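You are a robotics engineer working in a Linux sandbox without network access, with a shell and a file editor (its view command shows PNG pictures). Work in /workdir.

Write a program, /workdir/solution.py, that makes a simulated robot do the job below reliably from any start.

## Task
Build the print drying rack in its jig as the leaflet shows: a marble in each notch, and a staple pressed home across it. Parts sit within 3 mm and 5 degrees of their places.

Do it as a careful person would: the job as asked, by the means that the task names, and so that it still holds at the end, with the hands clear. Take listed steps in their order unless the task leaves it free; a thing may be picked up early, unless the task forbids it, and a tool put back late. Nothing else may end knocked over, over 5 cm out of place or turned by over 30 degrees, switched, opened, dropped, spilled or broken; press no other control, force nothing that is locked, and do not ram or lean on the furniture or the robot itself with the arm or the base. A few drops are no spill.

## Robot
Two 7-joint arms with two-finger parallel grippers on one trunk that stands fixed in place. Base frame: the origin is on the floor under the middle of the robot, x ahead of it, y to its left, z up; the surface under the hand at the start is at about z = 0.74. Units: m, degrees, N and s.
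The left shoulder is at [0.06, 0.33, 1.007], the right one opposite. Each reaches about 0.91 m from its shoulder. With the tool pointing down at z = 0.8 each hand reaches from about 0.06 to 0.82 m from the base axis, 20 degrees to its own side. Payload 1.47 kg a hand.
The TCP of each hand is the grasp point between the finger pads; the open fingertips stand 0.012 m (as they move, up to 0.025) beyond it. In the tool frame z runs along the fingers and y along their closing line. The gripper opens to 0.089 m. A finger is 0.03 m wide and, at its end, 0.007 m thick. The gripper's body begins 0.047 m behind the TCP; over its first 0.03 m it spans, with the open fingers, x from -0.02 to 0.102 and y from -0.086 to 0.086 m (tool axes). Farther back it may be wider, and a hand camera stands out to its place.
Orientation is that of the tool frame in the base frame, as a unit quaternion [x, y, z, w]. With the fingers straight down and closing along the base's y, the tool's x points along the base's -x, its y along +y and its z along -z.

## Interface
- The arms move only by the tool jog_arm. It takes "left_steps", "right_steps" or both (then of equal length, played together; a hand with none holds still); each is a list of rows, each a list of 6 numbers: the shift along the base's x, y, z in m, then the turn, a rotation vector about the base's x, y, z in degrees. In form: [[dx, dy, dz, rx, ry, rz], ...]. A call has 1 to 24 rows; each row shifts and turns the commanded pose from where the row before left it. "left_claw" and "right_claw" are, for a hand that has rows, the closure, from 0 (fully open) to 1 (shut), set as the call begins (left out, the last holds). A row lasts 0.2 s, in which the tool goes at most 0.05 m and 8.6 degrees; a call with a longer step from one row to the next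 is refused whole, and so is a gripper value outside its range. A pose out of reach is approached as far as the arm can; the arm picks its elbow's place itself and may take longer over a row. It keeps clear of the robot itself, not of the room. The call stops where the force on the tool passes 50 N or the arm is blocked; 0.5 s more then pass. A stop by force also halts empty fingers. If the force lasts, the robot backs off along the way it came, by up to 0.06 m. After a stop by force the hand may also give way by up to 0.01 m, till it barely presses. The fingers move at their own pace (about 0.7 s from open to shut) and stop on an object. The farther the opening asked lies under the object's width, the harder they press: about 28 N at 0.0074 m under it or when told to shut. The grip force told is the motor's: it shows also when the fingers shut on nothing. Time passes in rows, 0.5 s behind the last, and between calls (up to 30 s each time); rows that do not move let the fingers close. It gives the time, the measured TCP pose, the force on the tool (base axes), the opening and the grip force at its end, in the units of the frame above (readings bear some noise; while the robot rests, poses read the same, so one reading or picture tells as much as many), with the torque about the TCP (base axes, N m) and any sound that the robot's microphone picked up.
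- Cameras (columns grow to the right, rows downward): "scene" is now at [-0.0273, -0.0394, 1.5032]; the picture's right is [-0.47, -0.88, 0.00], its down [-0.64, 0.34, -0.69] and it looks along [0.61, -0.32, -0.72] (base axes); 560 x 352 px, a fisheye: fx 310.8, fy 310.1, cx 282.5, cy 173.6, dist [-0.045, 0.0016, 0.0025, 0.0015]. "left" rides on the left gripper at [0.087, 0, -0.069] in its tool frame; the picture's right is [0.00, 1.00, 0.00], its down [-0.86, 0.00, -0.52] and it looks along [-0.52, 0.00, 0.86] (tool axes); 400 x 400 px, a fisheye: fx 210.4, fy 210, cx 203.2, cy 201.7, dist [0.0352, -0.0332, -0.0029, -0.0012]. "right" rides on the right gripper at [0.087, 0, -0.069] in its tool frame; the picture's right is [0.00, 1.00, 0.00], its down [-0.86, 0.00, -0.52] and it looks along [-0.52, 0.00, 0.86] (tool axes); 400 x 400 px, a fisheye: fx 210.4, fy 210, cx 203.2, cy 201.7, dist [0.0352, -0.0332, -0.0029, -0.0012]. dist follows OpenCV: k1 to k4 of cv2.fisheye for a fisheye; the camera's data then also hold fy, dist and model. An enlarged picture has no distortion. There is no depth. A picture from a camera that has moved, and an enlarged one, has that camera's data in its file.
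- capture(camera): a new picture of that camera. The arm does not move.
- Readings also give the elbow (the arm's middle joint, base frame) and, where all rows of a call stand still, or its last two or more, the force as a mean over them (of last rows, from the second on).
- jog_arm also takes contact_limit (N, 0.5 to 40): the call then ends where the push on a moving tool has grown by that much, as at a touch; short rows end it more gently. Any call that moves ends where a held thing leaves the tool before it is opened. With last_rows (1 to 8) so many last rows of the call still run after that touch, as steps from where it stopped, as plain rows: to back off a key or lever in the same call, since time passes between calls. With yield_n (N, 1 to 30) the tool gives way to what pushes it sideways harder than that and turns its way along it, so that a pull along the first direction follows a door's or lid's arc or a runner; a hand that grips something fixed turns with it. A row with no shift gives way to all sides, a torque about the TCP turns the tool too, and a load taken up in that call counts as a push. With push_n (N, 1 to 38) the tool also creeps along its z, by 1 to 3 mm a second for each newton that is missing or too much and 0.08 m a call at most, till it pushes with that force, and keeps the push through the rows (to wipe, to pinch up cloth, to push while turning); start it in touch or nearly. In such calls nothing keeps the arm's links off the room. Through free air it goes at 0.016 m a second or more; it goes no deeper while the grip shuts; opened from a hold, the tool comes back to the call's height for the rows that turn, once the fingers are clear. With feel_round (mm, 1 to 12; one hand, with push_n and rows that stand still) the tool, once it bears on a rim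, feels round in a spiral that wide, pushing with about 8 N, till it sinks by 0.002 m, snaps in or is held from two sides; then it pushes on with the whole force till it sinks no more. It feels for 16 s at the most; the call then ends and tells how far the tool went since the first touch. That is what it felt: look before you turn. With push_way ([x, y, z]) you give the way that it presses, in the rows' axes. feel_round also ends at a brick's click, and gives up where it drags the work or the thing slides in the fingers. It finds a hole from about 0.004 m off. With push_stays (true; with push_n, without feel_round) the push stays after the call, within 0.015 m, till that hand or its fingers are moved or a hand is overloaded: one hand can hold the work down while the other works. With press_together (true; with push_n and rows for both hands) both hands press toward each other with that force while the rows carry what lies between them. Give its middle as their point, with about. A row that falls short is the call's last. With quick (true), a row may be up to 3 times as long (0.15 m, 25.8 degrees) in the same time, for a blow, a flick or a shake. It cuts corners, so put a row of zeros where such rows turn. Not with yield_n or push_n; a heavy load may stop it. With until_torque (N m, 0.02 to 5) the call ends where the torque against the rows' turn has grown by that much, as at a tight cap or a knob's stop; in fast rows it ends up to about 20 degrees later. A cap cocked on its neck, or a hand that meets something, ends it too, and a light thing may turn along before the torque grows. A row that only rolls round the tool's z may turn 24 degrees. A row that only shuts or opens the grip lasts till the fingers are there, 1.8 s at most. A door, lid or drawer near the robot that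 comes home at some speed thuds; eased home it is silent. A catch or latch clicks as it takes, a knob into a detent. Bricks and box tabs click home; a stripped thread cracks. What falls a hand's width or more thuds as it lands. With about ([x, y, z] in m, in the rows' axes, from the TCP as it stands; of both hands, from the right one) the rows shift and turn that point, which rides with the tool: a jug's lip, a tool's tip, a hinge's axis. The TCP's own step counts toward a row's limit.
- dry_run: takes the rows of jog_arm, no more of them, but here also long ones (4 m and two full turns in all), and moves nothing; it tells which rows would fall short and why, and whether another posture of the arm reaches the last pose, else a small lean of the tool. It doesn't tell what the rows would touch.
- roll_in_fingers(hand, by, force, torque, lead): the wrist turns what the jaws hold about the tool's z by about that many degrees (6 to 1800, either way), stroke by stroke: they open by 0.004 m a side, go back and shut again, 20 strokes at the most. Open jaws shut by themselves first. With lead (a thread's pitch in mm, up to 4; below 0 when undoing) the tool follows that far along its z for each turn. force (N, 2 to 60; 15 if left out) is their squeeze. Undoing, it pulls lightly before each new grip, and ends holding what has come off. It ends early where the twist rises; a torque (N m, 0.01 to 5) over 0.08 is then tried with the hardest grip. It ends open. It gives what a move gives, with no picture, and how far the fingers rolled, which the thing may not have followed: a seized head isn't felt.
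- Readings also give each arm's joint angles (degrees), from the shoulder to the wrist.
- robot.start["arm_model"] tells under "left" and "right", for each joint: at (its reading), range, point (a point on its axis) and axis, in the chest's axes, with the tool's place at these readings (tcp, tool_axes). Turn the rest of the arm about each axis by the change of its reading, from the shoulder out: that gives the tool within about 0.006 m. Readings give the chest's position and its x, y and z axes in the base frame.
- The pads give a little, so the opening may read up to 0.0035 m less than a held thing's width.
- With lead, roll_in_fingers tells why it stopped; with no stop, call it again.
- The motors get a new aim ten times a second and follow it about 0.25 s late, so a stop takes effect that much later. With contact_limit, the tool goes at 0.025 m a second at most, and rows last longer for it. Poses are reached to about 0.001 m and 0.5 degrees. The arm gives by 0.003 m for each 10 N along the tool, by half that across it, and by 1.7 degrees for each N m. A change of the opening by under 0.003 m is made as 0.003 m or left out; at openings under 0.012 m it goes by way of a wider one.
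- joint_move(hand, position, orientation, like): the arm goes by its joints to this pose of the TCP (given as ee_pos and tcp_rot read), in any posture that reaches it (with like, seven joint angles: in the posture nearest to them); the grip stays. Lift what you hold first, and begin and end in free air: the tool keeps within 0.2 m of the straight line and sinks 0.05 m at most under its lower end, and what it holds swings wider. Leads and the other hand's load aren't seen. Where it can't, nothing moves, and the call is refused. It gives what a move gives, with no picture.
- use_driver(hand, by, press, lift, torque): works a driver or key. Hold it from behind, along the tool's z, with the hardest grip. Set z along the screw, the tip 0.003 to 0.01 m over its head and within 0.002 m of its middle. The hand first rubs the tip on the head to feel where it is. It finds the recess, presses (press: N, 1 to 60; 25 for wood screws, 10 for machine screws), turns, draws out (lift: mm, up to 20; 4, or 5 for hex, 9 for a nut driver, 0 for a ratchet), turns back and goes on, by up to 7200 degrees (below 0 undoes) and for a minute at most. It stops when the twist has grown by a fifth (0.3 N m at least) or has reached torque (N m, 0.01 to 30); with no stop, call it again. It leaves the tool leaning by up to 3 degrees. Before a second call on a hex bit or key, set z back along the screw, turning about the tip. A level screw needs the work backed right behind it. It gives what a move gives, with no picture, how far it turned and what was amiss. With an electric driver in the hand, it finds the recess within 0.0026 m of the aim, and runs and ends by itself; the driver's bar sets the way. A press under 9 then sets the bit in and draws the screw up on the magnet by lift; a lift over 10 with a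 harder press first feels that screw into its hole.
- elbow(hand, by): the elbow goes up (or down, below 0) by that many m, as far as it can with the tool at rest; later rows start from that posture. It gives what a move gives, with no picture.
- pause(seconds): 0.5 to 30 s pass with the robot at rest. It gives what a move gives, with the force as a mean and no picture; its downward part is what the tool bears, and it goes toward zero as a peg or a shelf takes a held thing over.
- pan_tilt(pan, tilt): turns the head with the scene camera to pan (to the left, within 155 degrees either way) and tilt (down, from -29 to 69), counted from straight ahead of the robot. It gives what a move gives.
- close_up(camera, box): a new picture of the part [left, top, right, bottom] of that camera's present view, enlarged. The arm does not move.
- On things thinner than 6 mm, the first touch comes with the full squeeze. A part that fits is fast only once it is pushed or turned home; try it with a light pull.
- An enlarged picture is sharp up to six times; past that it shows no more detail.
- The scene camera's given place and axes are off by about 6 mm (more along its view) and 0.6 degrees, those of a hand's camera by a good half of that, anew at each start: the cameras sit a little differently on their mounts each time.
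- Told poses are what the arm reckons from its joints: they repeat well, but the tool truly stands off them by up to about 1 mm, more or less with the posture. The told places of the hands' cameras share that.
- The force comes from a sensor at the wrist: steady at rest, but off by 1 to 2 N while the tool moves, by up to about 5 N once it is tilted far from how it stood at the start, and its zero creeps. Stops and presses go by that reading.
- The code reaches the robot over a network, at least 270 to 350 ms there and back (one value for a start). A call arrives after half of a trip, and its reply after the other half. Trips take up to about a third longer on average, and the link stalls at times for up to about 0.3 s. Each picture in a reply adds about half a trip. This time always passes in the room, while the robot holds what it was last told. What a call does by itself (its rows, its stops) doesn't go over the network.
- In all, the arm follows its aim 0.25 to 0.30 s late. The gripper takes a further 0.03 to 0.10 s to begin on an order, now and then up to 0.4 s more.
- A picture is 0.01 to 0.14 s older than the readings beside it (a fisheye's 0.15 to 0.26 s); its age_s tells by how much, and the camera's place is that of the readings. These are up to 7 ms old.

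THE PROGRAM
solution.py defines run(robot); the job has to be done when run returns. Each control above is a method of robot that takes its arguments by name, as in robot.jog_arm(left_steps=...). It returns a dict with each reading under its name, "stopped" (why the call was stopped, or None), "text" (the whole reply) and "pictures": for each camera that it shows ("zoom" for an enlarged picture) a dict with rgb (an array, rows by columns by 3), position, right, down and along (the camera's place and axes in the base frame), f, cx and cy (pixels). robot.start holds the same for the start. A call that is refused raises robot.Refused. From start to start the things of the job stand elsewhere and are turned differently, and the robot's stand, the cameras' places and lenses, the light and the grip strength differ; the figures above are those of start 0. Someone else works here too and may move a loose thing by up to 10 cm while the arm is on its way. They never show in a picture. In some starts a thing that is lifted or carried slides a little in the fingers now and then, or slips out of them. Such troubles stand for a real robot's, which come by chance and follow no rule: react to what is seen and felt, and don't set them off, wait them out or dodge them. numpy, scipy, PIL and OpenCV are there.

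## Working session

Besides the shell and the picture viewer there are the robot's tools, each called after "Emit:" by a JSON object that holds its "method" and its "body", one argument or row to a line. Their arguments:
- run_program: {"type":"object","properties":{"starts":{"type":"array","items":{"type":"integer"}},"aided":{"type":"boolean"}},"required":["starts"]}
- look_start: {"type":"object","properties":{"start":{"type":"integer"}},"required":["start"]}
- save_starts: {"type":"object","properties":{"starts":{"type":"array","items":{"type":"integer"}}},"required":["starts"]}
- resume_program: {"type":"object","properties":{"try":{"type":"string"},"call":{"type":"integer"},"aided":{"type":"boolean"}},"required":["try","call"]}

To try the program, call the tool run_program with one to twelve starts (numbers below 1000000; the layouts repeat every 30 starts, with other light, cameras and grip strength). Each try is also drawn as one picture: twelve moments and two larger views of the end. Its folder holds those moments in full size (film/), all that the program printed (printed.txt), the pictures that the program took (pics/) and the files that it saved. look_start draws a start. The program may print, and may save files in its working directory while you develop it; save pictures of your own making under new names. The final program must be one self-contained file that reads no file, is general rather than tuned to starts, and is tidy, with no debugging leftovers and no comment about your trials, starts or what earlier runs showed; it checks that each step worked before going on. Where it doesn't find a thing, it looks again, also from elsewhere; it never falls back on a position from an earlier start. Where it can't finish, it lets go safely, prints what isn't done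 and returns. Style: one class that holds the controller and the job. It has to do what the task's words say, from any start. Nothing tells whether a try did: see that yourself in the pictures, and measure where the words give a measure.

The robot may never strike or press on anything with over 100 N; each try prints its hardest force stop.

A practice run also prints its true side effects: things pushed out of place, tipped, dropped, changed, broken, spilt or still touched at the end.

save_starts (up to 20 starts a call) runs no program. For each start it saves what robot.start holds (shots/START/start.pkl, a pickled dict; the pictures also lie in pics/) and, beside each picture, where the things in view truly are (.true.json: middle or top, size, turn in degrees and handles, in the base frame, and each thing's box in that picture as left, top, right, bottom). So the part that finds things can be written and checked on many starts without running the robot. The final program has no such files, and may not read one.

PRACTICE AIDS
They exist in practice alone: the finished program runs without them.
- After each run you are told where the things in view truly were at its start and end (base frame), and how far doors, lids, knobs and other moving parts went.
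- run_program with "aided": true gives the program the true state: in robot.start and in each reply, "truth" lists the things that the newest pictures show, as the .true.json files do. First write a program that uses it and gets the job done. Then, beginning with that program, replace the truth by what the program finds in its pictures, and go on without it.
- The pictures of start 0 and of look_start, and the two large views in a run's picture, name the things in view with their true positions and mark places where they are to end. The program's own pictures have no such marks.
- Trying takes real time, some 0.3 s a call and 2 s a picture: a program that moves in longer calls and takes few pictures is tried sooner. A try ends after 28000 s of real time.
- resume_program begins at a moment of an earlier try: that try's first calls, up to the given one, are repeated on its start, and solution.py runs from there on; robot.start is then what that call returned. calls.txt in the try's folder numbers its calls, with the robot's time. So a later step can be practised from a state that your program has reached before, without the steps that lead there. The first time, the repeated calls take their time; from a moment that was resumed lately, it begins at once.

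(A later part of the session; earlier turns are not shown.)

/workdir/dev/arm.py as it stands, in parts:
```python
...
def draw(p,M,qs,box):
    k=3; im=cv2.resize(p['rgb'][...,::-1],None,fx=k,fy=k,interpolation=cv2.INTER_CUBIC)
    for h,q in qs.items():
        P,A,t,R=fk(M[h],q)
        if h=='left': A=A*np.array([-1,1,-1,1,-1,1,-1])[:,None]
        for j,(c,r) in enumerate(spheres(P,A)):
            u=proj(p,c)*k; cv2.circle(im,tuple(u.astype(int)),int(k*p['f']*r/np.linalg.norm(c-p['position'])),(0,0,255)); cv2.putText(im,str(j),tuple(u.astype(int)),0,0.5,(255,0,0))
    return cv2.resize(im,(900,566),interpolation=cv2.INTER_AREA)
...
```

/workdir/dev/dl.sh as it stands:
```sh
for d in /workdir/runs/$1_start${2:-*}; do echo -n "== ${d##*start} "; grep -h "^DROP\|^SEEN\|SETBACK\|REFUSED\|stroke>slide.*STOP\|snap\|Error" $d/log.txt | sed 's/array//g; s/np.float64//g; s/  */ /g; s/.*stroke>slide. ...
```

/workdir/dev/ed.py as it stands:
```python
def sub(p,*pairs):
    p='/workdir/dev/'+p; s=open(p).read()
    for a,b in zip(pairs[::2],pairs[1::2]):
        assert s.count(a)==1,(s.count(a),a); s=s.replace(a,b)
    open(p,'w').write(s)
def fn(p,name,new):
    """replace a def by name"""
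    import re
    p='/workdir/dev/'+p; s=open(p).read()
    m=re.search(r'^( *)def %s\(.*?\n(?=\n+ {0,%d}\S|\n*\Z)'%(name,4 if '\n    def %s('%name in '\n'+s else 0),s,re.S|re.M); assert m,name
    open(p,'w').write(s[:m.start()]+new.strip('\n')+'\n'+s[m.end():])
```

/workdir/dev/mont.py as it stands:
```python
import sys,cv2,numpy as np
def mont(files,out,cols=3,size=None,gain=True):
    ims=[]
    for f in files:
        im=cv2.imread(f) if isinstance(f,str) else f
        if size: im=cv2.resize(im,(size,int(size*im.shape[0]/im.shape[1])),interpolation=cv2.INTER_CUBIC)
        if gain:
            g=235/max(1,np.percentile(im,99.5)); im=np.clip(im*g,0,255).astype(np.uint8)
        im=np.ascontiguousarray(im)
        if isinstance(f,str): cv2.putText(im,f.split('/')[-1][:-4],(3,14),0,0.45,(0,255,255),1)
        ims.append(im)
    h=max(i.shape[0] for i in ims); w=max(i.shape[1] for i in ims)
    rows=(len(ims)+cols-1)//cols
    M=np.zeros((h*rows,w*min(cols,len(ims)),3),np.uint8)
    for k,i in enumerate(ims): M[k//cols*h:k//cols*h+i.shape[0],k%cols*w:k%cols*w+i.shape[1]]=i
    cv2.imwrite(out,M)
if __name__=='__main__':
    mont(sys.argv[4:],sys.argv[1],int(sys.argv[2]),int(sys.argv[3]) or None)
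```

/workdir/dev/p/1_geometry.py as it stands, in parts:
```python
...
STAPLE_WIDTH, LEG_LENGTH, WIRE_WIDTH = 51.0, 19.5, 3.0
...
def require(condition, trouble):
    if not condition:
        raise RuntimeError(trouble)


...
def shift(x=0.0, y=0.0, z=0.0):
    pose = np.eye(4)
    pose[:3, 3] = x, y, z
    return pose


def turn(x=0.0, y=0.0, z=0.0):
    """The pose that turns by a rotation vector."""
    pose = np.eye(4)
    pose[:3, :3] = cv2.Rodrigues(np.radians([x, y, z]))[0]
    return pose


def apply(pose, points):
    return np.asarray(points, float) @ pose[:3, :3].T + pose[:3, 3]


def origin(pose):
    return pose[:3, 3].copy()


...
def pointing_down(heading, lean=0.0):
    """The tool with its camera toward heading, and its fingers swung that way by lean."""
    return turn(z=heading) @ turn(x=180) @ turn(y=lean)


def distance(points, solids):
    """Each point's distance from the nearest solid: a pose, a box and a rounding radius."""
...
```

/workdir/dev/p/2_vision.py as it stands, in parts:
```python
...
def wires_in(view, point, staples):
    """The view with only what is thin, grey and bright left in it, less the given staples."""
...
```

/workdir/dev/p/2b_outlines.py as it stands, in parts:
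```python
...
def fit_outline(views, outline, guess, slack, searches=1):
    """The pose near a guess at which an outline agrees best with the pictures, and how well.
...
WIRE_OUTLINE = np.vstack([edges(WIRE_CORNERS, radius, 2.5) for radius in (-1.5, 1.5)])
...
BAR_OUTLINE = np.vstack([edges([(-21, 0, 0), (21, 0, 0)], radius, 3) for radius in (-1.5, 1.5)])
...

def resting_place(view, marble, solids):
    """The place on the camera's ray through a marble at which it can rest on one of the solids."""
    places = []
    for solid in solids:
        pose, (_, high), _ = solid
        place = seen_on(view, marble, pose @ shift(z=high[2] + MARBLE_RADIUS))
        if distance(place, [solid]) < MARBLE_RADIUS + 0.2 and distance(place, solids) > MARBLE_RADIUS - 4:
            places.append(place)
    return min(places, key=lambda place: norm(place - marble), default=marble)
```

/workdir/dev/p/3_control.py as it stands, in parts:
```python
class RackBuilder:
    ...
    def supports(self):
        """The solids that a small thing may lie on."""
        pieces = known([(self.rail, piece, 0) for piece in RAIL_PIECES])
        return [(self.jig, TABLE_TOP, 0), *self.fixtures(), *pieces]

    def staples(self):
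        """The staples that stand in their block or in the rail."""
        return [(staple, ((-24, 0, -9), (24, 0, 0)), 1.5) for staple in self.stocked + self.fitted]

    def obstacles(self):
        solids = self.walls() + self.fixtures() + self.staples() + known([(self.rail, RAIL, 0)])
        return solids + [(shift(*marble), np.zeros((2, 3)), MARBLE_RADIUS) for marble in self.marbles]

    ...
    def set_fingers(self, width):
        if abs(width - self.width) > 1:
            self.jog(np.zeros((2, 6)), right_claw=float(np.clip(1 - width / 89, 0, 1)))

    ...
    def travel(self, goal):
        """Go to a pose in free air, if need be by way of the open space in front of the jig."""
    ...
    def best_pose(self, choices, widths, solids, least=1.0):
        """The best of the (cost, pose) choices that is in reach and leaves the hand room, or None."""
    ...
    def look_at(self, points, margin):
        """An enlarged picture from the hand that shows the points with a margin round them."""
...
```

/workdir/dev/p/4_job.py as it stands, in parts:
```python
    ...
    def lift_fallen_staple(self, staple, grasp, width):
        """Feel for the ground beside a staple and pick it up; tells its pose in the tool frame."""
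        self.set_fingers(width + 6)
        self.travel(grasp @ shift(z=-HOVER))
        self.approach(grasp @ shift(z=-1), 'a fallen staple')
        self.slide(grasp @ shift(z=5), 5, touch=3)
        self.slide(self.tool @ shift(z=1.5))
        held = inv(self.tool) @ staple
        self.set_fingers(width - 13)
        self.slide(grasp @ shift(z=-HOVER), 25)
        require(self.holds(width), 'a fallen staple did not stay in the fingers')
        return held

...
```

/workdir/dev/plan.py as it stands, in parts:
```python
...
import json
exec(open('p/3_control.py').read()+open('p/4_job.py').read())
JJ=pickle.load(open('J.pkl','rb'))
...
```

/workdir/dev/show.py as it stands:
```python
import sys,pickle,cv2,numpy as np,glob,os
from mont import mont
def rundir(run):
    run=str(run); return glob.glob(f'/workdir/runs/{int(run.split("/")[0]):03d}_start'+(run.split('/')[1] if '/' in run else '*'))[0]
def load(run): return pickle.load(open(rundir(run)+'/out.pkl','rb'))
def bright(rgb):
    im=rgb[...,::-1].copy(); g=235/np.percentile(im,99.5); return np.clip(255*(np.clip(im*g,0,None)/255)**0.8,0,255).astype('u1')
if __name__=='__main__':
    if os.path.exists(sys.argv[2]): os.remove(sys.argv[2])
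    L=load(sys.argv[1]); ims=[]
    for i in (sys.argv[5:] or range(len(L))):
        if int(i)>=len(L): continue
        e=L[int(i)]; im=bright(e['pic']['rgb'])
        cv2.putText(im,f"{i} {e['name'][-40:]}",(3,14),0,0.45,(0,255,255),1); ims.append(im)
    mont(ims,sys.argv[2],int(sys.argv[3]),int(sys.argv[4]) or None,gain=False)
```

```bash
cd /workdir/dev; cat > ds.py <<'E'
from lab import *
def dataset():
    S=[]
    for d in sorted(glob.glob('../runs/038_start*')):
        if os.path.exists(d+'/S.pkl'):
            for i,s in enumerate(pickle.load(open(d+'/S.pkl','rb'))): S.append(dict(s,run=d[-3:],i=i))
    return S
E
cat > t43.py <<'E'
from ds import *
S=dataset()
for k,s in enumerate(S):
    t=s['true']; e=s['est']
    print(k,s['run'],s['i'],len(s['views']),None if t is None else (origin(t).round(),round(s['x'][2]),round(np.degrees(np.arccos(t[2,2]))),round(norm(apply(t,(0,0,-8.6))-s['x'][0]),1)),None if e is None else (round(np.degrees(np.arccos(e[2,2]))), None if t is None else round(np.degrees(np.arccos(min(1,e[:3,2]@t[:3,2]))))), s['views'][0]['rgb'].shape)
E
python t43.py
```

```text
0 272 0 5 (array([600.,  -5., 767.]), 0, 0, np.float64(1.5)) (24, 25) (400, 400, 3)
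1 272 1 5 (array([600.,  -7., 767.]), 1, 0, np.float64(2.6)) (23, 23) (400, 400, 3)
2 272 2 5 (array([ 617., -396.,  757.]), 40, 40, np.float64(2.2)) (22, 18) (400, 400, 3)
3 272 3 5 (array([ 635., -198.,  741.]), 90, 90, np.float64(0.8)) (95, 5) (400, 400, 3)
4 272 4 5 (array([ 619., -395.,  757.]), 40, 40, np.float64(2.2)) (23, 17) (400, 400, 3)
5 272 5 5 (array([ 616., -395.,  757.]), 40, 40, np.float64(2.7)) (22, 18) (400, 400, 3)
6 272 6 5 (array([ 597., -106.,  743.]), 90, 90, np.float64(1.4)) (87, 3) (400, 400, 3)
7 272 7 5 (array([ 620., -394.,  757.]), 40, 40, np.float64(2.0)) (23, 17) (400, 400, 3)
8 278 0 5 (array([550., -51., 767.]), 0, 0, np.float64(4.3)) (25, 25) (400, 400, 3)
9 278 1 5 (array([ 554., -251.,  743.]), 90, 90, np.float64(2.3)) (96, 6) (400, 400, 3)
10 278 2 5 (array([ 568., -439.,  757.]), 40, 40, np.float64(4.3)) (24, 16) (400, 400, 3)
11 278 3 5 (array([579., -60., 760.]), 90, 90, np.float64(3.2)) (98, 8) (400, 400, 3)
12 278 4 5 (array([ 569., -440.,  757.]), 40, 40, np.float64(4.9)) (24, 16) (400, 400, 3)
13 278 5 5 (array([609., -64., 760.]), 90, 90, np.float64(1.3)) (97, 7) (400, 400, 3)
14 278 6 5 (array([ 569., -442.,  757.]), 40, 40, np.float64(3.3)) (25, 15) (400, 400, 3)
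15 278 7 5 (array([ 564., -442.,  757.]), 40, 40, np.float64(3.2)) (22, 18) (400, 400, 3)
16 280 0 5 (array([351.,  -0., 767.]), 0, 1, np.float64(5.2)) (26, 26) (400, 400, 3)
17 280 1 5 (array([343.,   1., 760.]), 90, 90, np.float64(1.6)) (100, 11) (400, 400, 3)
18 280 2 5 (array([ 377., -122.,  748.]), 90, 90, np.float64(3.8)) (92, 2) (400, 400, 3)
19 280 3 2 None None (400, 400, 3)
20 280 4 5 (array([ 375., -126.,  742.]), 90, 90, np.float64(4.2)) (107, 17) (400, 400, 3)
21 280 5 5 (array([ 370., -391.,  757.]), 40, 40, np.float64(2.4)) (25, 15) (400, 400, 3)
22 280 6 5 (array([ 384., -257.,  743.]), 90, 90, np.float64(1.8)) (95, 5) (400, 400, 3)
23 280 7 5 (array([ 370., -390.,  756.]), 40, 40, np.float64(3.3)) (25, 15) (400, 400, 3)
24 280 8 5 (array([ 375., -392.,  756.]), 40, 40, np.float64(3.4)) (24, 16) (400, 400, 3)
25 280 9 5 (array([ 376., -391.,  757.]), 40, 40, np.float64(3.4)) (24, 16) (400, 400, 3)
26 284 0 5 (array([549.,  -2., 767.]), 0, 0, np.float64(3.6)) (24, 25) (400, 400, 3)
27 284 1 5 (array([549.,  -3., 775.]), 9, 9, np.float64(4.1)) (27, 20) (400, 400, 3)
28 284 2 5 (array([575.,  -8., 760.]), 90, 90, np.float64(3.0)) (88, 2) (400, 400, 3)
29 284 3 5 (array([ 571., -394.,  757.]), 40, 40, np.float64(1.8)) (24, 16) (400, 400, 3)
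30 284 4 5 (array([ 575., -393.,  757.]), 40, 40, np.float64(1.9)) (23, 17) (400, 400, 3)
31 284 5 5 (array([621.,  -7., 760.]), 90, 90, np.float64(2.5)) (87, 3) (400, 400, 3)
32 284 6 5 (array([ 570., -395.,  757.]), 40, 40, np.float64(1.9)) (24, 16) (400, 400, 3)
33 295 0 5 (array([ 450., -102.,  766.]), 0, 1, np.float64(3.2)) (23, 23) (400, 400, 3)
34 295 1 5 (array([ 500., -146.,  742.]), 90, 90, np.float64(3.7)) (100, 11) (400, 400, 3)
35 295 2 5 (array([ 500., -146.,  742.]), 90, 90, np.float64(3.5)) (85, 6) (400, 400, 3)
36 295 3 5 (array([ 501., -145.,  742.]), 90, 90, np.float64(3.4)) None (400, 400, 3)
37 295 4 2 None None (400, 400, 3)
38 295 5 5 (array([ 501., -145.,  741.]), 90, 90, np.float64(3.5)) (90, 3) (400, 400, 3)
39 295 6 5 (array([ 506., -151.,  749.]), 90, 90, np.float64(9.0)) None (400, 400, 3)
40 295 7 2 None None (400, 400, 3)
41 295 8 2 None None (400, 400, 3)
42 295 9 5 (array([ 501., -145.,  742.]), 90, 90, np.float64(3.2)) (89, 3) (400, 400, 3)
43 295 10 5 (array([ 502., -145.,  742.]), 90, 90, np.float64(3.7)) (105, 15) (400, 400, 3)
44 295 11 5 (array([ 502., -145.,  742.]), 90, 90, np.float64(3.8)) (94, 4) (400, 400, 3)
45 295 12 2 None None (400, 400, 3)
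46 295 13 5 (array([ 501., -145.,  742.]), 90, 90, np.float64(3.9)) None (400, 400, 3)
47 295 14 2 None None (400, 400, 3)
48 295 15 5 (array([ 502., -145.,  743.]), 90, 90, np.float64(3.8)) (88, 2) (400, 400, 3)
49 295 16 5 (array([ 502., -145.,  742.]), 90, 90, np.float64(3.6)) None (400, 400, 3)
```

```bash
cd /workdir/dev; cat > t44.py <<'E'
from ds import *
S=dataset(); ims=[]
for k in map(int,sys.argv[1:]):
    s=S[k]
    for j in range(5):
        v=s['views'][min(j,len(s['views'])-1)]
        ims.append(draw(v,[],f'{k}/{j}',1))
out(ims,5,360)
E
python t44.py 0 2 3 34
```

```text
(no output)
```

View /workdir/dev/c.png

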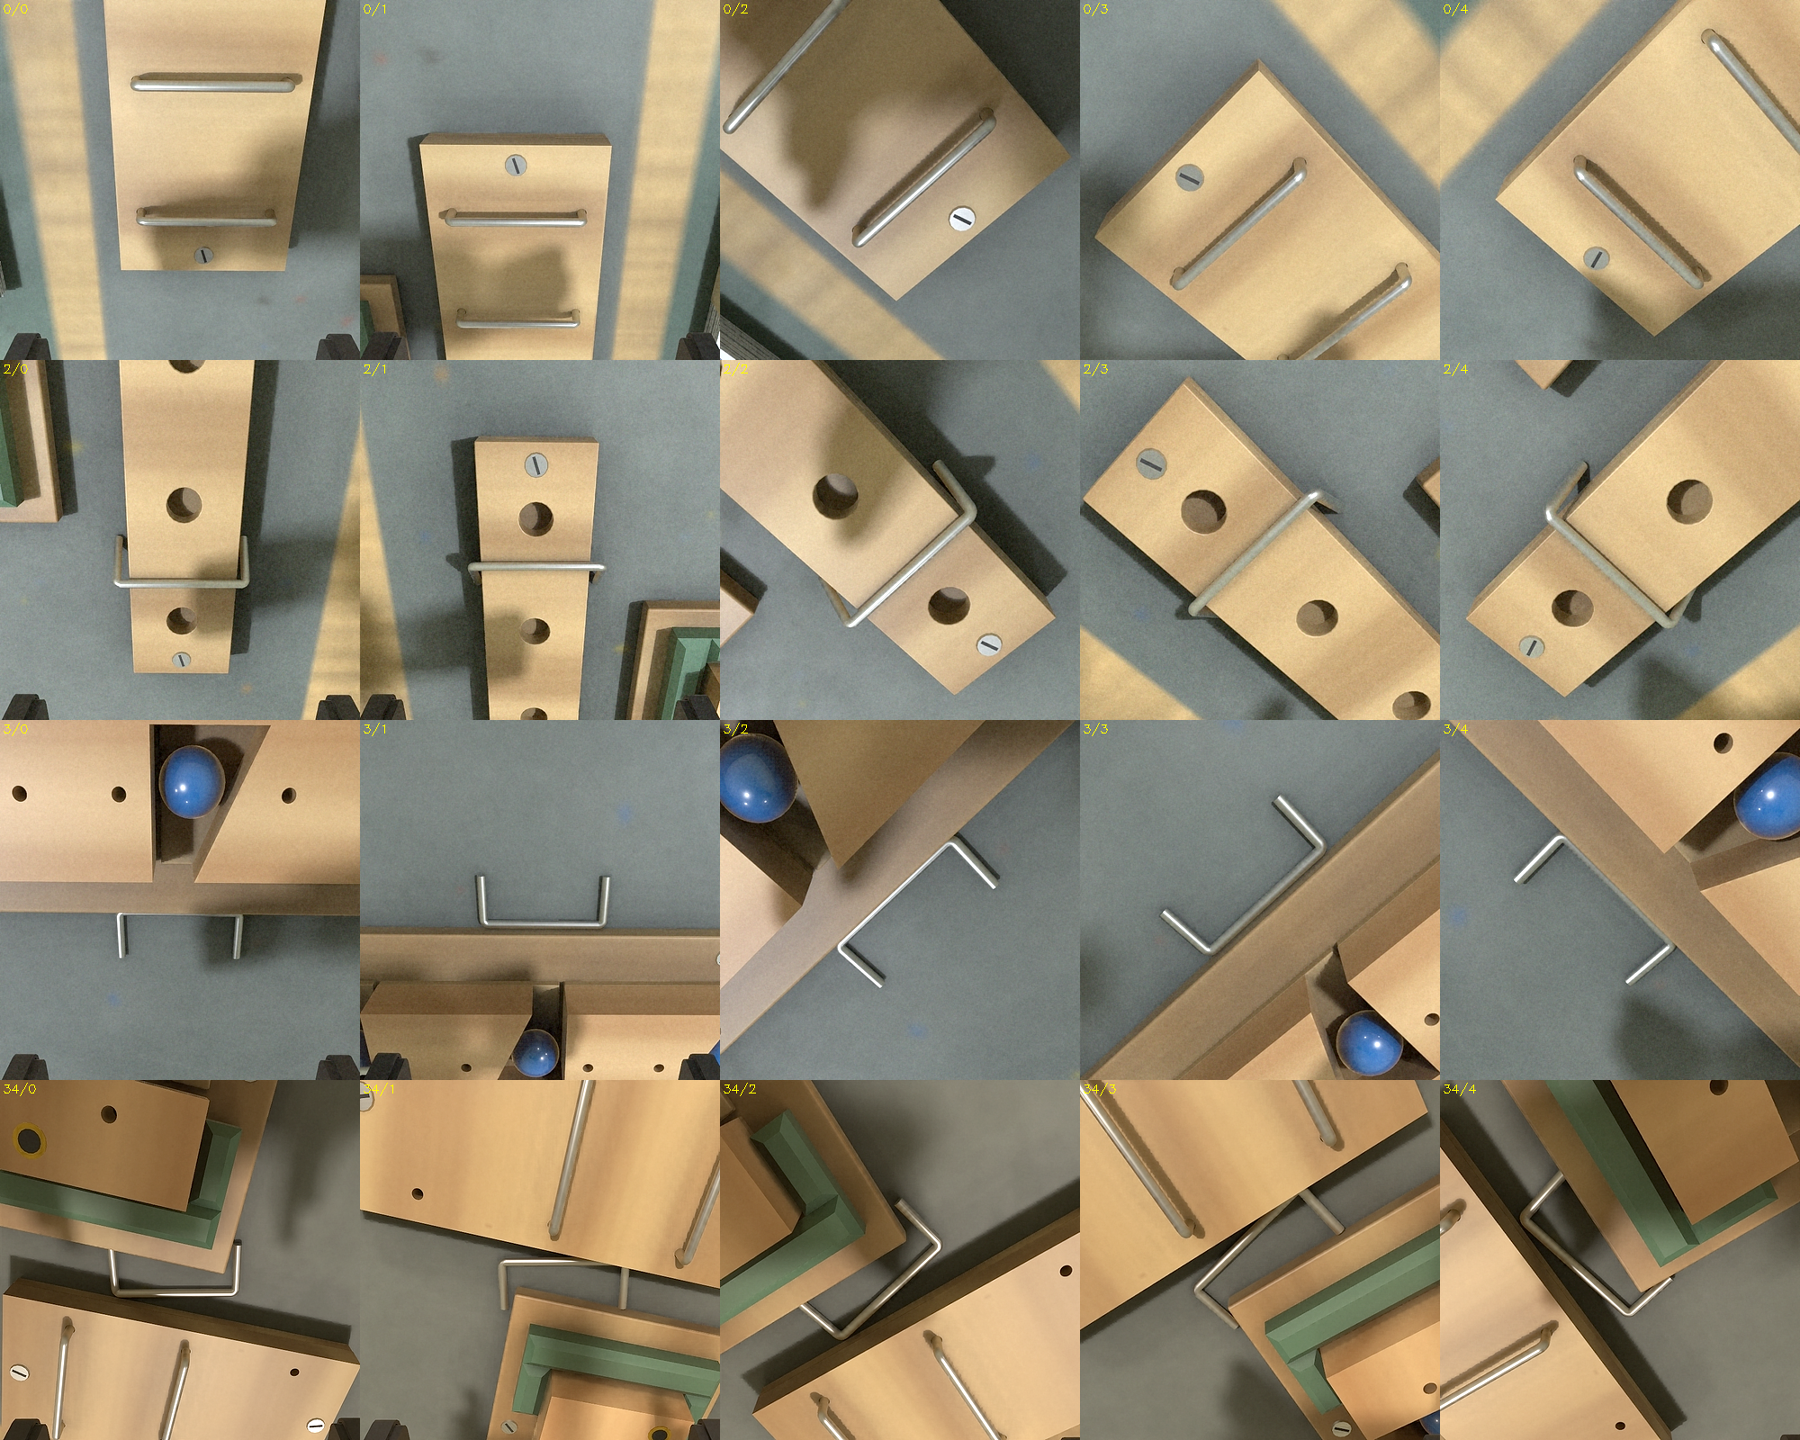

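```bash
cd /workdir/runs; grep -n "STOP" 038_start280/log.txt | grep -v "touch\|contact" | cut -c1-260 | head; grep -n "lift_fallen" 038_start280/log.txt | sed 's/fit_staple>fit_staple>fetch_staple>right_staple>//' | cut -c1-170 | head -40
```

```text
71:#37 t72.7 seat_rail>lower_rail>let_go>slide [ 435.2 -205.5  781.6] F [-0.2  0.4 -2.2] w 56.0 27.9 STOP stopped in row 1 (right hand): the force on the tool changed by as much as was asked; the commanded pose now l
195:#86 t162.9 place_marble>release_marble>slide [ 433.8 -203.   800.2] F [-0.3  0.2  0. ] w 19.6 22.7 STOP stopped in row 4 (right hand): the force on the tool changed by as much as was asked; the commanded pose now l
388:#191 t344.0 fit_staple>fit_staple>fetch_staple>right_staple>lift_fallen_staple>slide [351.   -0.4 778.6] F [-0.1 -0.1 -0.1] w 56.9 0.0 STOP stopped in row 8 (right hand): the force on the tool changed by as much as was asked; the commanded pose now l
392:#195 t353.1 fit_staple>fit_staple>fetch_staple>right_staple>hang_staple>lay_down_staple>travel>swing [ 406.9 -146.7  831.4] F [ 0.6 -3.1 -1.6] w 37.6 0.1 STOP stopped (right hand): the held thing left the tool; the commanded pose is now the measured one
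454:#231 t417.5 fit_staple>fit_staple>fetch_staple>right_staple>lift_fallen_staple>slide [ 358.3 -114.7  767.7] F [-0.3 -0.2  1.6] w 57.2 0.7 STOP stopped in row 8 (right hand): the force on the tool changed by as much as was asked; the commanded pose now l
456:#233 t420.0 fit_staple>fit_staple>fetch_staple>right_staple>lift_fallen_staple>set_fingers [ 359.7 -114.2  769.1] F [ 0.2  0.2 -0.3] w 50.0 0.1 STOP stopped in row 1 (right hand): the force on the tool passed its limit at 50 N (the readings are from after 
531:#280 t518.0 fit_staple>fit_staple>fetch_staple>right_staple>lift_fallen_staple>slide [ 353.2 -114.8  761.9] F [-0.2 -0.1  0.4] w 57.2 0.1 STOP stopped in row 7 (right hand): the force on the tool changed by as much as was asked; the commanded pose now l
589:#323 t633.7 fit_staple>fit_staple>press_staple>slide [ 432.5 -280.6  803.7] F [ 0.5 -0.1  0.4] w 0.0 22.4 STOP stopped in row 17 (right hand): the force on the tool changed by as much as was asked; the commanded pose now 
742:#411 t762.4 fit_staple>fit_staple>fetch_staple>right_staple>lift_fallen_staple>slide [ 368.4 -257.8  762. ] F [ 0.2 -0.6  0.7] w 57.2 0.2 STOP stopped in row 8 (right hand): the force on the tool changed by as much as was asked; the commanded pose now l
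845:#484 t948.7 fit_staple>fit_staple>press_staple>slide [ 432.2 -204.6  803.9] F [ 0.8 -0.3  0.3] w 0.0 22.0 STOP stopped in row 17 (right hand): the force on the tool changed by as much as was asked; the commanded pose now 
385:#188 t334.3 lift_fallen_staple>set_fingers [325.5  -9.8 841.4] F [ 0.2  0.2 -0.5] w 56.9 0.1 
386:#189 t338.1 lift_fallen_staple>travel>swing [351.3  -0.  842.9] F [-0.3  0.1 -0.2] w 56.9 0.1 
387:#190 t341.5 lift_fallen_staple>approach>slide [351.1  -0.5 784.4] F [0.1 0.1 0.2] w 56.9 0.0 
388:#191 t344.0 lift_fallen_staple>slide [351.   -0.4 778.6] F [-0.1 -0.1 -0.1] w 56.9 0.0 STOP stopped in row 8 (right hand): the force on the tool changed by as much as
389:#192 t345.3 lift_fallen_staple>slide [351.   -0.1 778.5] F [-0.8 -0.2  2.3] w 56.9 0.1 
390:#193 t347.0 lift_fallen_staple>set_fingers [351.5   1.2 780. ] F [-1.1 -0.1  7.2] w 51.1 27.8 
391:#194 t350.8 lift_fallen_staple>slide [350.8   0.  842.5] F [ 0.1  0.3 -0.6] w 51.1 27.6 
451:#228 t409.8 lift_fallen_staple>set_fingers [ 357.2 -131.5  841.3] F [ 0.2  0.1 -0.4] w 57.2 0.0 
452:#229 t411.6 lift_fallen_staple>travel>swing [ 352.1 -125.   830.4] F [ 0.1  0.1 -0.3] w 57.2 0.0 
453:#230 t415.0 lift_fallen_staple>approach>slide [ 357.9 -115.2  773. ] F [0.1 0.3 0. ] w 57.2 0.0 
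454:#231 t417.5 lift_fallen_staple>slide [ 358.3 -114.7  767.7] F [-0.3 -0.2  1.6] w 57.2 0.7 STOP stopped in row 8 (right hand): the force on the tool changed by as much
455:#232 t418.8 lift_fallen_staple>slide [ 358.4 -114.4  767.5] F [-0.9 -0.7  4.8] w 57.6 1.4 
456:#233 t420.0 lift_fallen_staple>set_fingers [ 359.7 -114.2  769.1] F [ 0.2  0.2 -0.3] w 50.0 0.1 STOP stopped in row 1 (right hand): the force on the tool passed its l
457:#234 t423.6 lift_fallen_staple>slide [ 351.7 -124.6  829.6] F [ 0.1  0.4 -0.5] w 50.4 0.1 
528:#277 t510.3 lift_fallen_staple>set_fingers [ 353.3 -140.4  841.1] F [ 0.3 -0.3 -0.3] w 57.2 0.1 
529:#278 t512.3 lift_fallen_staple>travel>swing [ 353.6 -114.6  824.9] F [-0.1 -0.2 -0.7] w 57.2 0.1 
530:#279 t515.7 lift_fallen_staple>approach>slide [ 353.4 -114.7  766.7] F [-0.3 -0.1 -0.4] w 57.2 0.1 
531:#280 t518.0 lift_fallen_staple>slide [ 353.2 -114.8  761.9] F [-0.2 -0.1  0.4] w 57.2 0.1 STOP stopped in row 7 (right hand): the force on the tool changed by as much
532:#281 t519.2 lift_fallen_staple>slide [ 354.2 -114.5  761.7] F [-1.3  0.2  2.8] w 57.2 0.4 
533:#282 t520.9 lift_fallen_staple>set_fingers [ 354.9 -114.   762.9] F [-3.3 -1.1 11.7] w 50.8 26.4 
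534:#283 t524.5 lift_fallen_staple>slide [ 353.4 -114.8  825.5] F [ 0.2 -0.1 -0.4] w 50.8 26.4 
739:#408 t754.4 lift_fallen_staple>set_fingers [ 364.5 -267.5  841.2] F [ 0.8 -0.5 -0.5] w 57.2 0.0 
740:#409 t756.3 lift_fallen_staple>travel>swing [ 368.2 -258.2  826.6] F [ 0.4 -0.5 -0.5] w 57.2 0.0 
741:#410 t759.8 lift_fallen_staple>approach>slide [ 368.2 -257.8  767.9] F [ 0.4 -0.2 -0.4] w 57.2 0.1 
742:#411 t762.4 lift_fallen_staple>slide [ 368.4 -257.8  762. ] F [ 0.2 -0.6  0.7] w 57.2 0.2 STOP stopped in row 8 (right hand): the force on the tool changed by as much
743:#412 t764.3 lift_fallen_staple>slide [ 369.7 -257.4  762.4] F [2.  0.1 1.6] w 54.7 0.1 
744:#413 t766.0 lift_fallen_staple>set_fingers [ 370.8 -257.1  763.2] F [ 0.3 -1.6  9.7] w 51.1 27.1 
745:#414 t769.9 lift_fallen_staple>slide [ 367.9 -257.5  826.6] F [ 0.5 -0.4 -0.5] w 51.1 26.5 
```

```bash
cd /workdir/runs; grep -B3 "FALSE" 038_start281/log.txt | cut -c1-200 | head -30; bash ../dev/dl.sh 038 281 | cut -c1-2500; python - <<'E'
import pickle,numpy as np
V=pickle.load(open('/workdir/dev/V.pkl','rb')); print(V[281%30]['jig'].round(1))
E
```

```text
#654 pic100 fit_staple>fit_staple>fetch_staple>find_stray_staple>see_staple>see_staple>look_at
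  FIT see_staple 28 0.58 [-25.   25.  -29.2] [-4.9 33.7 16. ] at [ 571.6 -175.7  731.7]
  FIT see_staple 72 0.76 [10.5 -2.3  1.8] [-147.9   -0.9    4.2] at [ 572.6 -185.7  727.4]
SEEN None err FALSE
--
#711 pic42 fit_staple>fit_staple>fetch_staple>find_stray_staple>see_staple>see_staple>look_at
  FIT see_staple 28 0.53 [ -5.3  17.7 -38. ] [-5.6 34.7 17.8] at [ 572.4 -178.5  722.9]
  FIT see_staple 72 0.76 [ 6.4 -2.5  2.1] [-150.7   -0.1    4.2] at [ 572.1 -185.4  720.9]
SEEN None err FALSE
--
#952 pic42 fit_staple>fit_staple>fetch_staple>find_stray_staple>see_staple>see_staple>look_at
  FIT see_staple 28 0.58 [ -7.   17.9 -38. ] [ -5.3 -34.7 -16.7] at [ 572.4 -176.3  722.9]
  FIT see_staple 72 0.75 [11.7 -1.5  0.5] [28.7 -3.6 -1.9] at [ 568.2 -184.7  730.1]
SEEN None err FALSE
--
#1465 pic116 fit_staple>fit_staple>fetch_staple>find_stray_staple>see_staple>see_staple>look_at
  FIT see_staple 28 0.49 [-8.  25.  -5.8] [ -5.6 -31.9 -19.5] at [ 563.9 -179.1  755. ]
  FIT see_staple 72 0.77 [10.9  0.8 -1.2] [35.5  1.1 -0.5] at [ 561.4 -188.6  759.8]
SEEN None err FALSE
== 281 stroke;stroke;[-200, -84, 16], 0 err 25.0, 4.4;DROP 3;[-78, -66, 1], 90 err 1.0, 1.4;[189, -70, 8], 40 err 17.0, 2.3;snap;DROP 2;[-201, -51, 18], 90 err 2.0, 2.4;[190, -70, 8], 40 err 17.0, 2.4;DROP 1;[-194, -28, 18], 90 err 14.0, 3.3;!a fallen staple did not stay in the fingers;[-205, -26, 18], 90 err 6.0, 1.1;[189, -71, 8], 40 err 17.0, 2.9;snap;DROP 4;None err None;None err None;None err None;None err None;None err None;None err None;None err None;None err None;None err FALSE;!the fingers cannot get at a part;None err None;None err None;None err None;None err FALSE;!the fingers cannot get at a part;None err None;None err None;None err None;None err None;None err None;None err None;None err None;None err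 None;None err None;None err None;None err None;None err None;None err None;None err None;None err None;None err FALSE;!the fingers cannot get at a part;None err None;None err None;None err None;None err None;None err None;None err None;None err None;None err None;None err None;None err None;None err None;None err None;None err None;None err None;None err None;None err None;None err None;None err None;None err None;None err None;None err None;None err None;None err None;None err None;None err None;None err None;None err None;None err None;None err None;None err None;None err None;None err FALSE;!the fingers cannot get at a part;
[[   0.     1.     0.   534.8]
 [  -1.     0.     0.  -204.7]
 [   0.     0.     1.   741.1]
 [   0.     0.     0.     1. ]]
```

```bash
cd /workdir/dev; cat > /tmp/e.py <<'E'
import sys; sys.path.insert(0,'/workdir/dev')
from ed import *
fn('p/4_job.py','see_staple','''
    def see_staple(self, guess):
        """The pose of a loose staple whose bar is near a guess, seen from both sides, or None."""
        views = []
        self.set_fingers(70)
        for side in (90, 270):
            choices = [(abs(yaw) / 20, guess @ pointing_down(side + yaw) @ shift(-20, 0, -80))
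                       for yaw in range(-80, 81, 20)]
            pose = self.best_pose(choices, (70,), self.obstacles(), 8)
            if pose is None:
                return None
            self.travel(pose)
            views.append(self.look_at(origin(guess), 60))
        wires = [wires_in(view, origin(guess), self.stocked + self.fitted) for view in views]
        bar, shine = fit_outline(wires, BAR_OUTLINE, guess, (25, 25, 38, 0, 35, 20), 24)
        staple, merit = fit_outline(views, WIRE_OUTLINE, bar, (12, 2.5, 2.5, 160, 3, 3), 24)
        middle = origin(staple)
        has_room = distance(middle, self.staples()) > 2 and distance(middle, self.supports()) > -1
        return with_legs_settled(staple, self.jig) if shine > 0.45 and merit > 0.75 and has_room else None
''')
sub('p/2b_outlines.py','''def resting_place(view''','''def with_legs_settled(staple, table):
    """Legs that point down are seen end on: take them to hang as steeply as the table allows."""
    seen = np.degrees(np.arctan2(staple[2, 1], staple[2, 2]))
    steepest = np.degrees(np.arccos(np.clip((staple[2, 3] - table[2, 3] - 1) / LEG_LENGTH, 0, 1)))
    return staple @ turn(x=np.sign(seen) * steepest - seen) if abs(seen) < 45 else staple


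def resting_place(view''')
sub('p/4_job.py','''        held = inv(self.tool) @ staple
        self.set_fingers(width - 13)
''','''        held, before = inv(self.tool) @ staple, self.force
        for opening in range(width + 2, width - 15, -4):
            self.set_fingers(opening)
            require(norm(self.force - before) < 20, 'a finger is blocked beside a fallen staple')
''')
E
python /tmp/e.py; cat > t45.py <<'E'
from ds import *
S=dataset()
for k,s in enumerate(S):
    t=s['true']; e=s['est']
    if e is None: continue
    jig=s['solids'][0][0]; n=with_legs_settled(e,jig)
    print(k,round(s['x'][2]),round(np.degrees(np.arccos(n[2,2]))),'err',round(np.degrees(np.arccos(min(1,n[:3,2]@t[:3,2])))),(apply(n,(0,0,-8.6))-s['x'][0]).round(1),'room',distance(origin(e),s['solids']).round(1),'slope',np.degrees(e[2,0]).round(1),end=' | ')
E
python t45.py
```

```text
0 0 1 err 2 [-1.9  0.2 -1.1] room 6.0 slope -1.1 | 1 1 1 err 1 [-1.1 -0.1 -1.5] room 5.5 slope 1.2 | 2 40 46 err 6 [-0.3 -0.   0.1] room 0.5 slope 2.7 | 3 90 95 err 5 [ 0.1 -0.6 -0.5] room 0.2 slope 0.1 | 4 40 42 err 2 [-0.1  0.   0.6] room 1.5 slope 2.3 | 5 40 45 err 5 [-0.1 -0.2  0.3] room 0.8 slope 2.2 | 6 90 87 err 3 [-0.9 -1.1 -0.3] room 1.6 slope -0.4 | 7 40 43 err 4 [ 0.2 -0.5  0.5] room 1.2 slope 2.9 | 8 0 1 err 1 [-1.7 -2.1 -1. ] room 5.3 slope 1.1 | 9 90 96 err 6 [-0.8  1.2  2.5] room 2.4 slope 0.3 | 10 40 45 err 6 [1.2 0.5 1. ] room 0.8 slope 2.3 | 11 90 98 err 8 [-0.7 -0.   0.9] room -0.6 slope 1.3 | 12 40 42 err 4 [0.6 1.1 1.3] room 1.4 slope 2.4 | 13 90 97 err 7 [-0.8 -0.3  0.7] room -0.6 slope 0.1 | 14 40 42 err 3 [0.9 0.7 1.3] room 1.4 slope 1.4 | 15 40 41 err 1 [0.4 1.  1.5] room 1.8 slope -0.3 | 16 0 0 err 1 [-1.   0.8 -1.2] room 5.2 slope -0.3 | 17 90 100 err 11 [-0.6  0.6  0.5] room -1.2 slope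 0.6 | 18 90 92 err 2 [ 0.9 -1.   2. ] room 6.5 slope -10.7 | 20 90 107 err 17 [ 1.2 -1.   0.1] room -1.6 slope 1.0 | 21 40 48 err 8 [-0.8 -0.6  0.5] room 0.1 slope 1.4 | 22 90 95 err 5 [ 0.7 -0.3 -0.3] room -0.2 slope 2.9 | 23 40 47 err 8 [-0.4 -0.4  0.6] room 0.2 slope 1.2 | 24 40 48 err 8 [-0.  -0.2  0.5] room 0.1 slope 1.0 | 25 40 48 err 8 [-0.5 -0.3  0.5] room 0.1 slope 1.0 | 26 0 2 err 3 [-2.  -2.9 -1.3] room 5.1 slope 2.5 | 27 9 7 err 6 [0.3 0.7 1. ] room 15.3 slope -6.7 | 28 90 88 err 2 [-1.1 -1.2 -1.7] room -1.5 slope 0.1 | 29 40 40 err 0 [-0.1  0.7  1.5] room 2.0 slope -0.6 | 30 40 47 err 7 [-1.9  0.3  0.6] room 0.4 slope 1.0 | 31 90 87 err 3 [-0.5 -0.9 -1.5] room -1.2 slope -0.0 | 32 40 40 err 1 [-0.1  1.   1.5] room 2.0 slope -0.5 | 33 0 1 err 2 [-1.   0.1 -1.2] room 5.5 slope 0.9 | 34 90 100 err 11 [0.9 0.3 1.6] room 1.1 slope 3.4 | 35 90 85 err 6 [ 1.   0.3 -0.4] room 1.5 slope -3.2 | 38 90 90 err 3 [ 1.1 -0.6  1. ] room 2.1 slope -2.7 | 42 90 89 err 3 [ 1.2 -0.7  1.4] room 2.6 slope -2.5 | 43 90 105 err 15 [0.5 0.2 2. ] room 0.8 slope -3.8 | 44 90 94 err 4 [ 0.6 -0.3  0.5] room 0.9 slope 3.5 | 48 90 88 err 2 [ 0.3 -0.2 -0.1] room 1.3 slope 0.4 | 
```

```bash
cd /workdir/dev; python - <<'E'
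from ed import *
sub('p/2b_outlines.py','(staple[2, 3] - table[2, 3] - 1) / LEG_LENGTH','(staple[2, 3] - table[2, 3]) / LEG_LENGTH')
sub('p/4_job.py','distance(middle, self.supports()) > -1','distance(middle, self.supports()) > -4')
E
cat > t46.py <<'E'
from ds import *
from multiprocessing import Pool
S=dataset()
def one(k):
    s=S[k]; t=s['true']; jig=s['solids'][0][0]; o=f"{k:2d} {'F ' if t is None else round(s['x'][2]):>2} bar{distance(origin(s['bar']),s['solids']):5.1f} "
    for sl,nv in ((2.5,2),(1.0,2),(1.0,4),(2.5,4)):
        e,m=fit_outline(s['views'][:nv],WIRE_OUTLINE,s['bar'],(12,sl,sl,160,3,3),12); n=with_legs_settled(e,jig)
        o+=f"| m{m:.2f} r{distance(origin(n),s['solids']):4.1f} "
        if t is not None: d=apply(n,(0,0,-8.6))-s['x'][0]; o+=f"a{np.degrees(np.arccos(min(1,n[:3,2]@t[:3,2]))):3.0f} xy{norm(d[:2]):.1f} z{d[2]-jig[2,3]+740:4.1f} "
    return o
print('\n'.join(Pool(2).map(one,range(len(S)))))
E
OMP_NUM_THREADS=1 OPENBLAS_NUM_THREADS=1 python t46.py
```

```text
 0  0 bar  8.5 | m0.90 r 6.0 a  2 xy1.9 z-1.6 | m0.79 r 7.5 a  2 xy0.7 z-0.1 | m0.60 r 7.6 a  3 xy0.5 z 0.0 | m0.61 r 6.0 a  1 xy1.2 z-1.6 
 1  1 bar  8.0 | m0.95 r 5.5 a  1 xy1.1 z-2.1 | m0.83 r 7.0 a  2 xy0.4 z-0.6 | m0.60 r 7.6 a  2 xy1.1 z-0.0 | m0.66 r 5.5 a  0 xy0.9 z-2.1 
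 2 40 bar  2.3 | m1.10 r 0.5 a  3 xy0.8 z-0.9 | m1.09 r 1.9 a  5 xy0.9 z-0.1 | m0.90 r 1.7 a  4 xy0.9 z-0.2 | m0.90 r 1.7 a  4 xy0.9 z-0.2 
 3 90 bar  0.7 | m1.08 r 0.2 a  5 xy0.6 z-1.0 | m1.08 r 0.2 a  5 xy0.6 z-1.0 | m0.96 r 0.0 a  3 xy1.2 z-1.6 | m0.96 r 0.0 a  2 xy1.2 z-1.6 
 4 40 bar  2.8 | m1.09 r 1.5 a  3 xy0.7 z-0.3 | m1.06 r 1.8 a  4 xy0.7 z-0.2 | m0.87 r 1.9 a  5 xy0.3 z-0.1 | m0.87 r 1.9 a  5 xy0.3 z-0.1 
 5 40 bar  2.2 | m1.06 r 0.8 a  2 xy0.6 z-0.7 | m1.03 r 1.8 a  5 xy0.5 z-0.2 | m0.78 r 1.8 a  5 xy0.3 z-0.2 | m0.78 r 1.8 a  4 xy0.3 z-0.2 
 6 90 bar  2.7 | m1.09 r 1.6 a  3 xy1.4 z-0.9 | m1.06 r 1.7 a  4 xy1.4 z-0.9 | m1.08 r 1.7 a  2 xy1.6 z-0.6 | m1.11 r 1.5 a  1 xy1.6 z-0.6 
 7 40 bar  2.5 | m1.11 r 1.2 a  2 xy0.6 z-0.5 | m1.11 r 1.5 a  3 xy0.6 z-0.3 | m0.84 r 2.0 a  5 xy0.3 z-0.1 | m0.84 r 2.0 a  5 xy0.3 z-0.1 
 8  0 bar  7.8 | m0.87 r 5.3 a  1 xy2.7 z-2.3 | m0.74 r 7.9 a  0 xy0.9 z 0.3 | m0.64 r 6.8 a  2 xy1.9 z-0.8 | m0.65 r 5.5 a  2 xy2.1 z-2.1 
 9 90 bar  1.9 | m1.08 r 2.4 a  6 xy1.4 z 1.2 | m1.07 r 2.4 a  6 xy1.4 z 1.2 | m1.00 r 2.1 a 13 xy1.2 z-1.9 | m1.00 r 2.1 a 14 xy1.2 z-2.0 
10 40 bar  1.6 | m1.03 r 0.8 a  3 xy0.9 z-0.7 | m1.03 r 0.8 a  3 xy0.9 z-0.7 | m0.82 r 1.3 a  2 xy1.0 z-0.5 | m0.82 r 1.3 a  2 xy1.0 z-0.5 
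11 90 bar  1.1 | m1.19 r-0.5 a  7 xy0.7 z-0.4 | m1.07 r 0.1 a  6 xy0.9 z-0.0 | m1.00 r 0.1 a  2 xy0.3 z-0.5 | m1.05 r-0.8 a  1 xy0.5 z-1.7 
12 40 bar  2.1 | m1.08 r 1.4 a  4 xy1.1 z-0.4 | m1.08 r 1.4 a  4 xy1.1 z-0.4 | m0.83 r 1.4 a  4 xy1.1 z-0.4 | m0.83 r 1.4 a  4 xy1.1 z-0.4 
13 90 bar  0.9 | m1.11 r-0.6 a  7 xy0.9 z-0.6 | m1.03 r-0.1 a  5 xy0.8 z-0.4 | m0.94 r 1.7 a  6 xy0.4 z-0.2 | m0.95 r 2.3 a  8 xy0.7 z 0.1 
14 40 bar  1.9 | m1.06 r 1.4 a  3 xy0.8 z-0.4 | m1.06 r 1.4 a  3 xy0.8 z-0.4 | m0.85 r 1.8 a  4 xy0.9 z-0.2 | m0.85 r 1.8 a  4 xy0.9 z-0.2 
15 40 bar  1.8 | m1.09 r 1.8 a  4 xy1.0 z-0.2 | m1.09 r 1.8 a  4 xy1.0 z-0.2 | m0.86 r 1.8 a  4 xy1.6 z-0.2 | m0.86 r 1.8 a  4 xy1.6 z-0.2 
16  0 bar  7.8 | m0.84 r 5.2 a  1 xy1.3 z-2.4 | m0.71 r 8.5 a  1 xy1.0 z 0.9 | m0.54 r 7.8 a  1 xy1.0 z 0.2 | m0.54 r 7.8 a  1 xy1.0 z 0.2 
17 90 bar  0.4 | m0.97 r-1.2 a 11 xy0.8 z-0.7 | m0.95 r 0.9 a  1 xy0.6 z-0.2 | m0.83 r 0.6 a  6 xy0.9 z-1.2 | m0.83 r 0.6 a  6 xy0.9 z-1.3 
18 90 bar  7.1 | m1.02 r 6.5 a  2 xy1.4 z 0.8 | m1.02 r 6.5 a  2 xy1.4 z 0.9 | m0.95 r 6.4 a  3 xy1.5 z 0.0 | m0.95 r 6.4 a  2 xy1.5 z 0.1 
19 F  bar  3.9 | m0.31 r 9.8 | m0.31 r 9.8 | m0.31 r 9.8 | m0.31 r 9.8 
20 90 bar  0.4 | m1.06 r-1.6 a 17 xy1.6 z-1.1 | m0.92 r-0.5 a  6 xy1.7 z-1.6 | m0.99 r 0.6 a  2 xy2.3 z-1.1 | m0.99 r 0.6 a  2 xy2.3 z-1.1 
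21 40 bar  1.5 | m1.12 r 0.1 a  4 xy0.7 z-1.1 | m1.06 r 0.6 a  3 xy0.6 z-0.8 | m0.82 r 0.9 a  1 xy1.1 z-0.6 | m0.81 r 0.5 a  3 xy0.7 z-0.9 
22 90 bar  1.9 | m1.15 r-0.2 a  5 xy0.8 z-1.5 | m1.04 r 1.8 a  2 xy1.4 z-0.5 | m0.93 r 0.9 a  2 xy0.8 z-0.8 | m0.99 r 0.1 a  6 xy0.7 z-1.1 
23 40 bar  0.6 | m1.15 r 0.2 a  4 xy0.4 z-1.1 | m1.14 r 0.2 a  4 xy0.4 z-1.1 | m0.81 r 1.5 a  3 xy1.6 z-0.3 | m0.81 r 1.5 a  3 xy1.6 z-0.3 
24 40 bar  0.5 | m1.16 r 0.1 a  4 xy0.5 z-1.1 | m1.16 r 0.1 a  4 xy0.4 z-1.1 | m0.87 r 0.1 a  4 xy0.5 z-1.1 | m0.87 r 0.1 a  4 xy0.5 z-1.1 
25 40 bar  1.7 | m1.10 r 0.1 a  4 xy0.3 z-1.1 | m1.00 r 0.8 a  2 xy0.5 z-0.7 | m0.81 r 0.7 a  3 xy0.8 z-0.8 | m0.86 r-0.0 a  4 xy0.1 z-1.2 
26  0 bar  7.7 | m0.96 r 5.1 a  3 xy3.5 z-2.5 | m0.92 r 7.8 a  0 xy0.5 z 0.2 | m0.73 r 7.7 a  0 xy0.8 z 0.1 | m0.73 r 7.7 a  0 xy0.8 z 0.1 
27  9 bar 16.1 | m1.02 r15.3 a  6 xy0.7 z-0.2 | m1.02 r15.3 a  6 xy0.7 z-0.2 | m0.99 r15.3 a  6 xy0.6 z-0.2 | m0.99 r15.3 a  6 xy0.6 z-0.3 
28 90 bar  1.0 | m1.24 r-1.5 a  2 xy1.7 z-2.9 | m1.08 r 0.1 a  8 xy1.3 z-2.0 | m1.09 r 0.0 a  2 xy1.1 z-1.4 | m1.20 r-1.5 a  4 xy1.5 z-1.9 
29 40 bar  2.1 | m1.18 r 2.0 a  5 xy0.9 z-0.1 | m1.18 r 2.0 a  5 xy0.9 z-0.1 | m0.97 r 2.0 a  5 xy1.7 z-0.1 | m0.97 r 2.0 a  5 xy1.6 z-0.1 
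30 40 bar  2.0 | m1.18 r 0.4 a  2 xy1.4 z-1.0 | m1.18 r 2.0 a  5 xy0.7 z-0.0 | m0.91 r 1.8 a  4 xy0.9 z-0.2 | m0.89 r 1.2 a  1 xy0.6 z-0.5 
31 90 bar  0.6 | m1.38 r-1.2 a  2 xy1.0 z-2.6 | m1.19 r-0.4 a  6 xy1.2 z-2.3 | m1.14 r-0.2 a  1 xy0.6 z-1.5 | m1.24 r-1.3 a  3 xy0.9 z-1.8 
32 40 bar  2.1 | m1.21 r 2.1 a  5 xy1.1 z-0.0 | m1.21 r 2.0 a  5 xy1.1 z-0.0 | m0.97 r 1.8 a  4 xy1.0 z-0.1 | m0.97 r 1.9 a  4 xy1.0 z-0.1 
33  0 bar  7.1 | m0.96 r 5.5 a  2 xy1.0 z-2.1 | m0.87 r 7.4 a  3 xy0.3 z-0.2 | m0.71 r 8.1 a  3 xy0.6 z 0.5 | m0.74 r 8.3 a  3 xy0.7 z 0.7 
34 90 bar  0.9 | m0.87 r 1.1 a 11 xy0.9 z 0.7 | m0.82 r 1.5 a  2 xy1.0 z-0.5 | m0.81 r 1.5 a  4 xy1.0 z-1.0 | m0.83 r 2.1 a  8 xy1.2 z-1.1 
35 90 bar  1.0 | m0.87 r 1.5 a  6 xy1.1 z-1.3 | m0.79 r 1.6 a  2 xy1.2 z-0.3 | m0.74 r 1.6 a  2 xy1.2 z-0.5 | m0.82 r 2.8 a 12 xy1.3 z-0.9 
36 90 bar  1.2 | m0.82 r 1.7 a 10 xy0.8 z 1.1 | m0.73 r 1.8 a 12 xy0.8 z 1.5 | m0.74 r 1.8 a 11 xy0.2 z-1.8 | m0.82 r 0.8 a  7 xy0.2 z-2.3 
37 F  bar 24.1 | m0.60 r25.8 | m0.60 r25.8 | m0.60 r25.8 | m0.60 r25.8 
38 90 bar  0.5 | m0.91 r 2.1 a  3 xy1.2 z 0.1 | m0.82 r 0.1 a  8 xy0.9 z-0.7 | m0.79 r 0.1 a 16 xy1.1 z 0.5 | m0.86 r 2.3 a  3 xy1.0 z 0.1 
39 90 bar  8.5 | m0.57 r 4.4 a167 xy14.6 z 0.7 | m0.58 r 7.7 a157 xy12.2 z 2.7 | m0.48 r 6.0 a 18 xy5.0 z 1.6 | m0.51 r 9.3 a153 xy13.4 z 3.7 
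40 F  bar -8.2 | m0.28 r-6.5 | m0.28 r-4.9 | m0.28 r-4.9 | m0.28 r-6.5 
41 F  bar 11.7 | m0.68 r11.5 | m0.62 r12.0 | m0.62 r12.0 | m0.68 r11.5 
42 90 bar  1.0 | m0.90 r 2.6 a  3 xy1.4 z 0.4 | m0.83 r 0.7 a  8 xy1.0 z-0.2 | m0.78 r 1.3 a 15 xy1.1 z 1.3 | m0.81 r 2.9 a  4 xy1.0 z 0.5 
43 90 bar  0.6 | m0.83 r 0.8 a 15 xy0.5 z 1.0 | m0.76 r 1.2 a 13 xy0.6 z 1.1 | m0.76 r 1.2 a 11 xy0.6 z 0.8 | m0.76 r 1.9 a  3 xy0.5 z-0.3 
44 90 bar  1.2 | m0.89 r 0.9 a  4 xy0.7 z-0.4 | m0.79 r 1.8 a  2 xy0.7 z-0.1 | m0.72 r 1.8 a  3 xy0.7 z-0.1 | m0.81 r 3.3 a  3 xy0.8 z 1.1 
45 F  bar 24.0 | m0.60 r25.5 | m0.60 r25.5 | m0.60 r25.5 | m0.60 r25.5 
46 90 bar  0.9 | m0.87 r 0.7 a 14 xy0.5 z 0.7 | m0.85 r 0.5 a 15 xy0.7 z 0.7 | m0.77 r 0.5 a 12 xy0.7 z 0.3 | m0.81 r 2.7 a  5 xy0.8 z 1.2 
47 F  bar 22.6 | m0.61 r24.8 | m0.59 r24.7 | m0.59 r24.7 | m0.61 r24.8 
48 90 bar  2.0 | m0.93 r 1.3 a  2 xy0.4 z-1.0 | m0.75 r 1.5 a  7 xy1.0 z 0.5 | m0.78 r 0.9 a  4 xy1.3 z-0.4 | m0.83 r 2.0 a  3 xy0.2 z 0.3 
49 90 bar  1.4 | m0.91 r 2.3 a  6 xy1.0 z-0.5 | m0.86 r 0.9 a 15 xy0.7 z 1.1 | m0.83 r 1.0 a 14 xy0.7 z 1.1 | m0.84 r 2.6 a  3 xy0.8 z 0.8 
```

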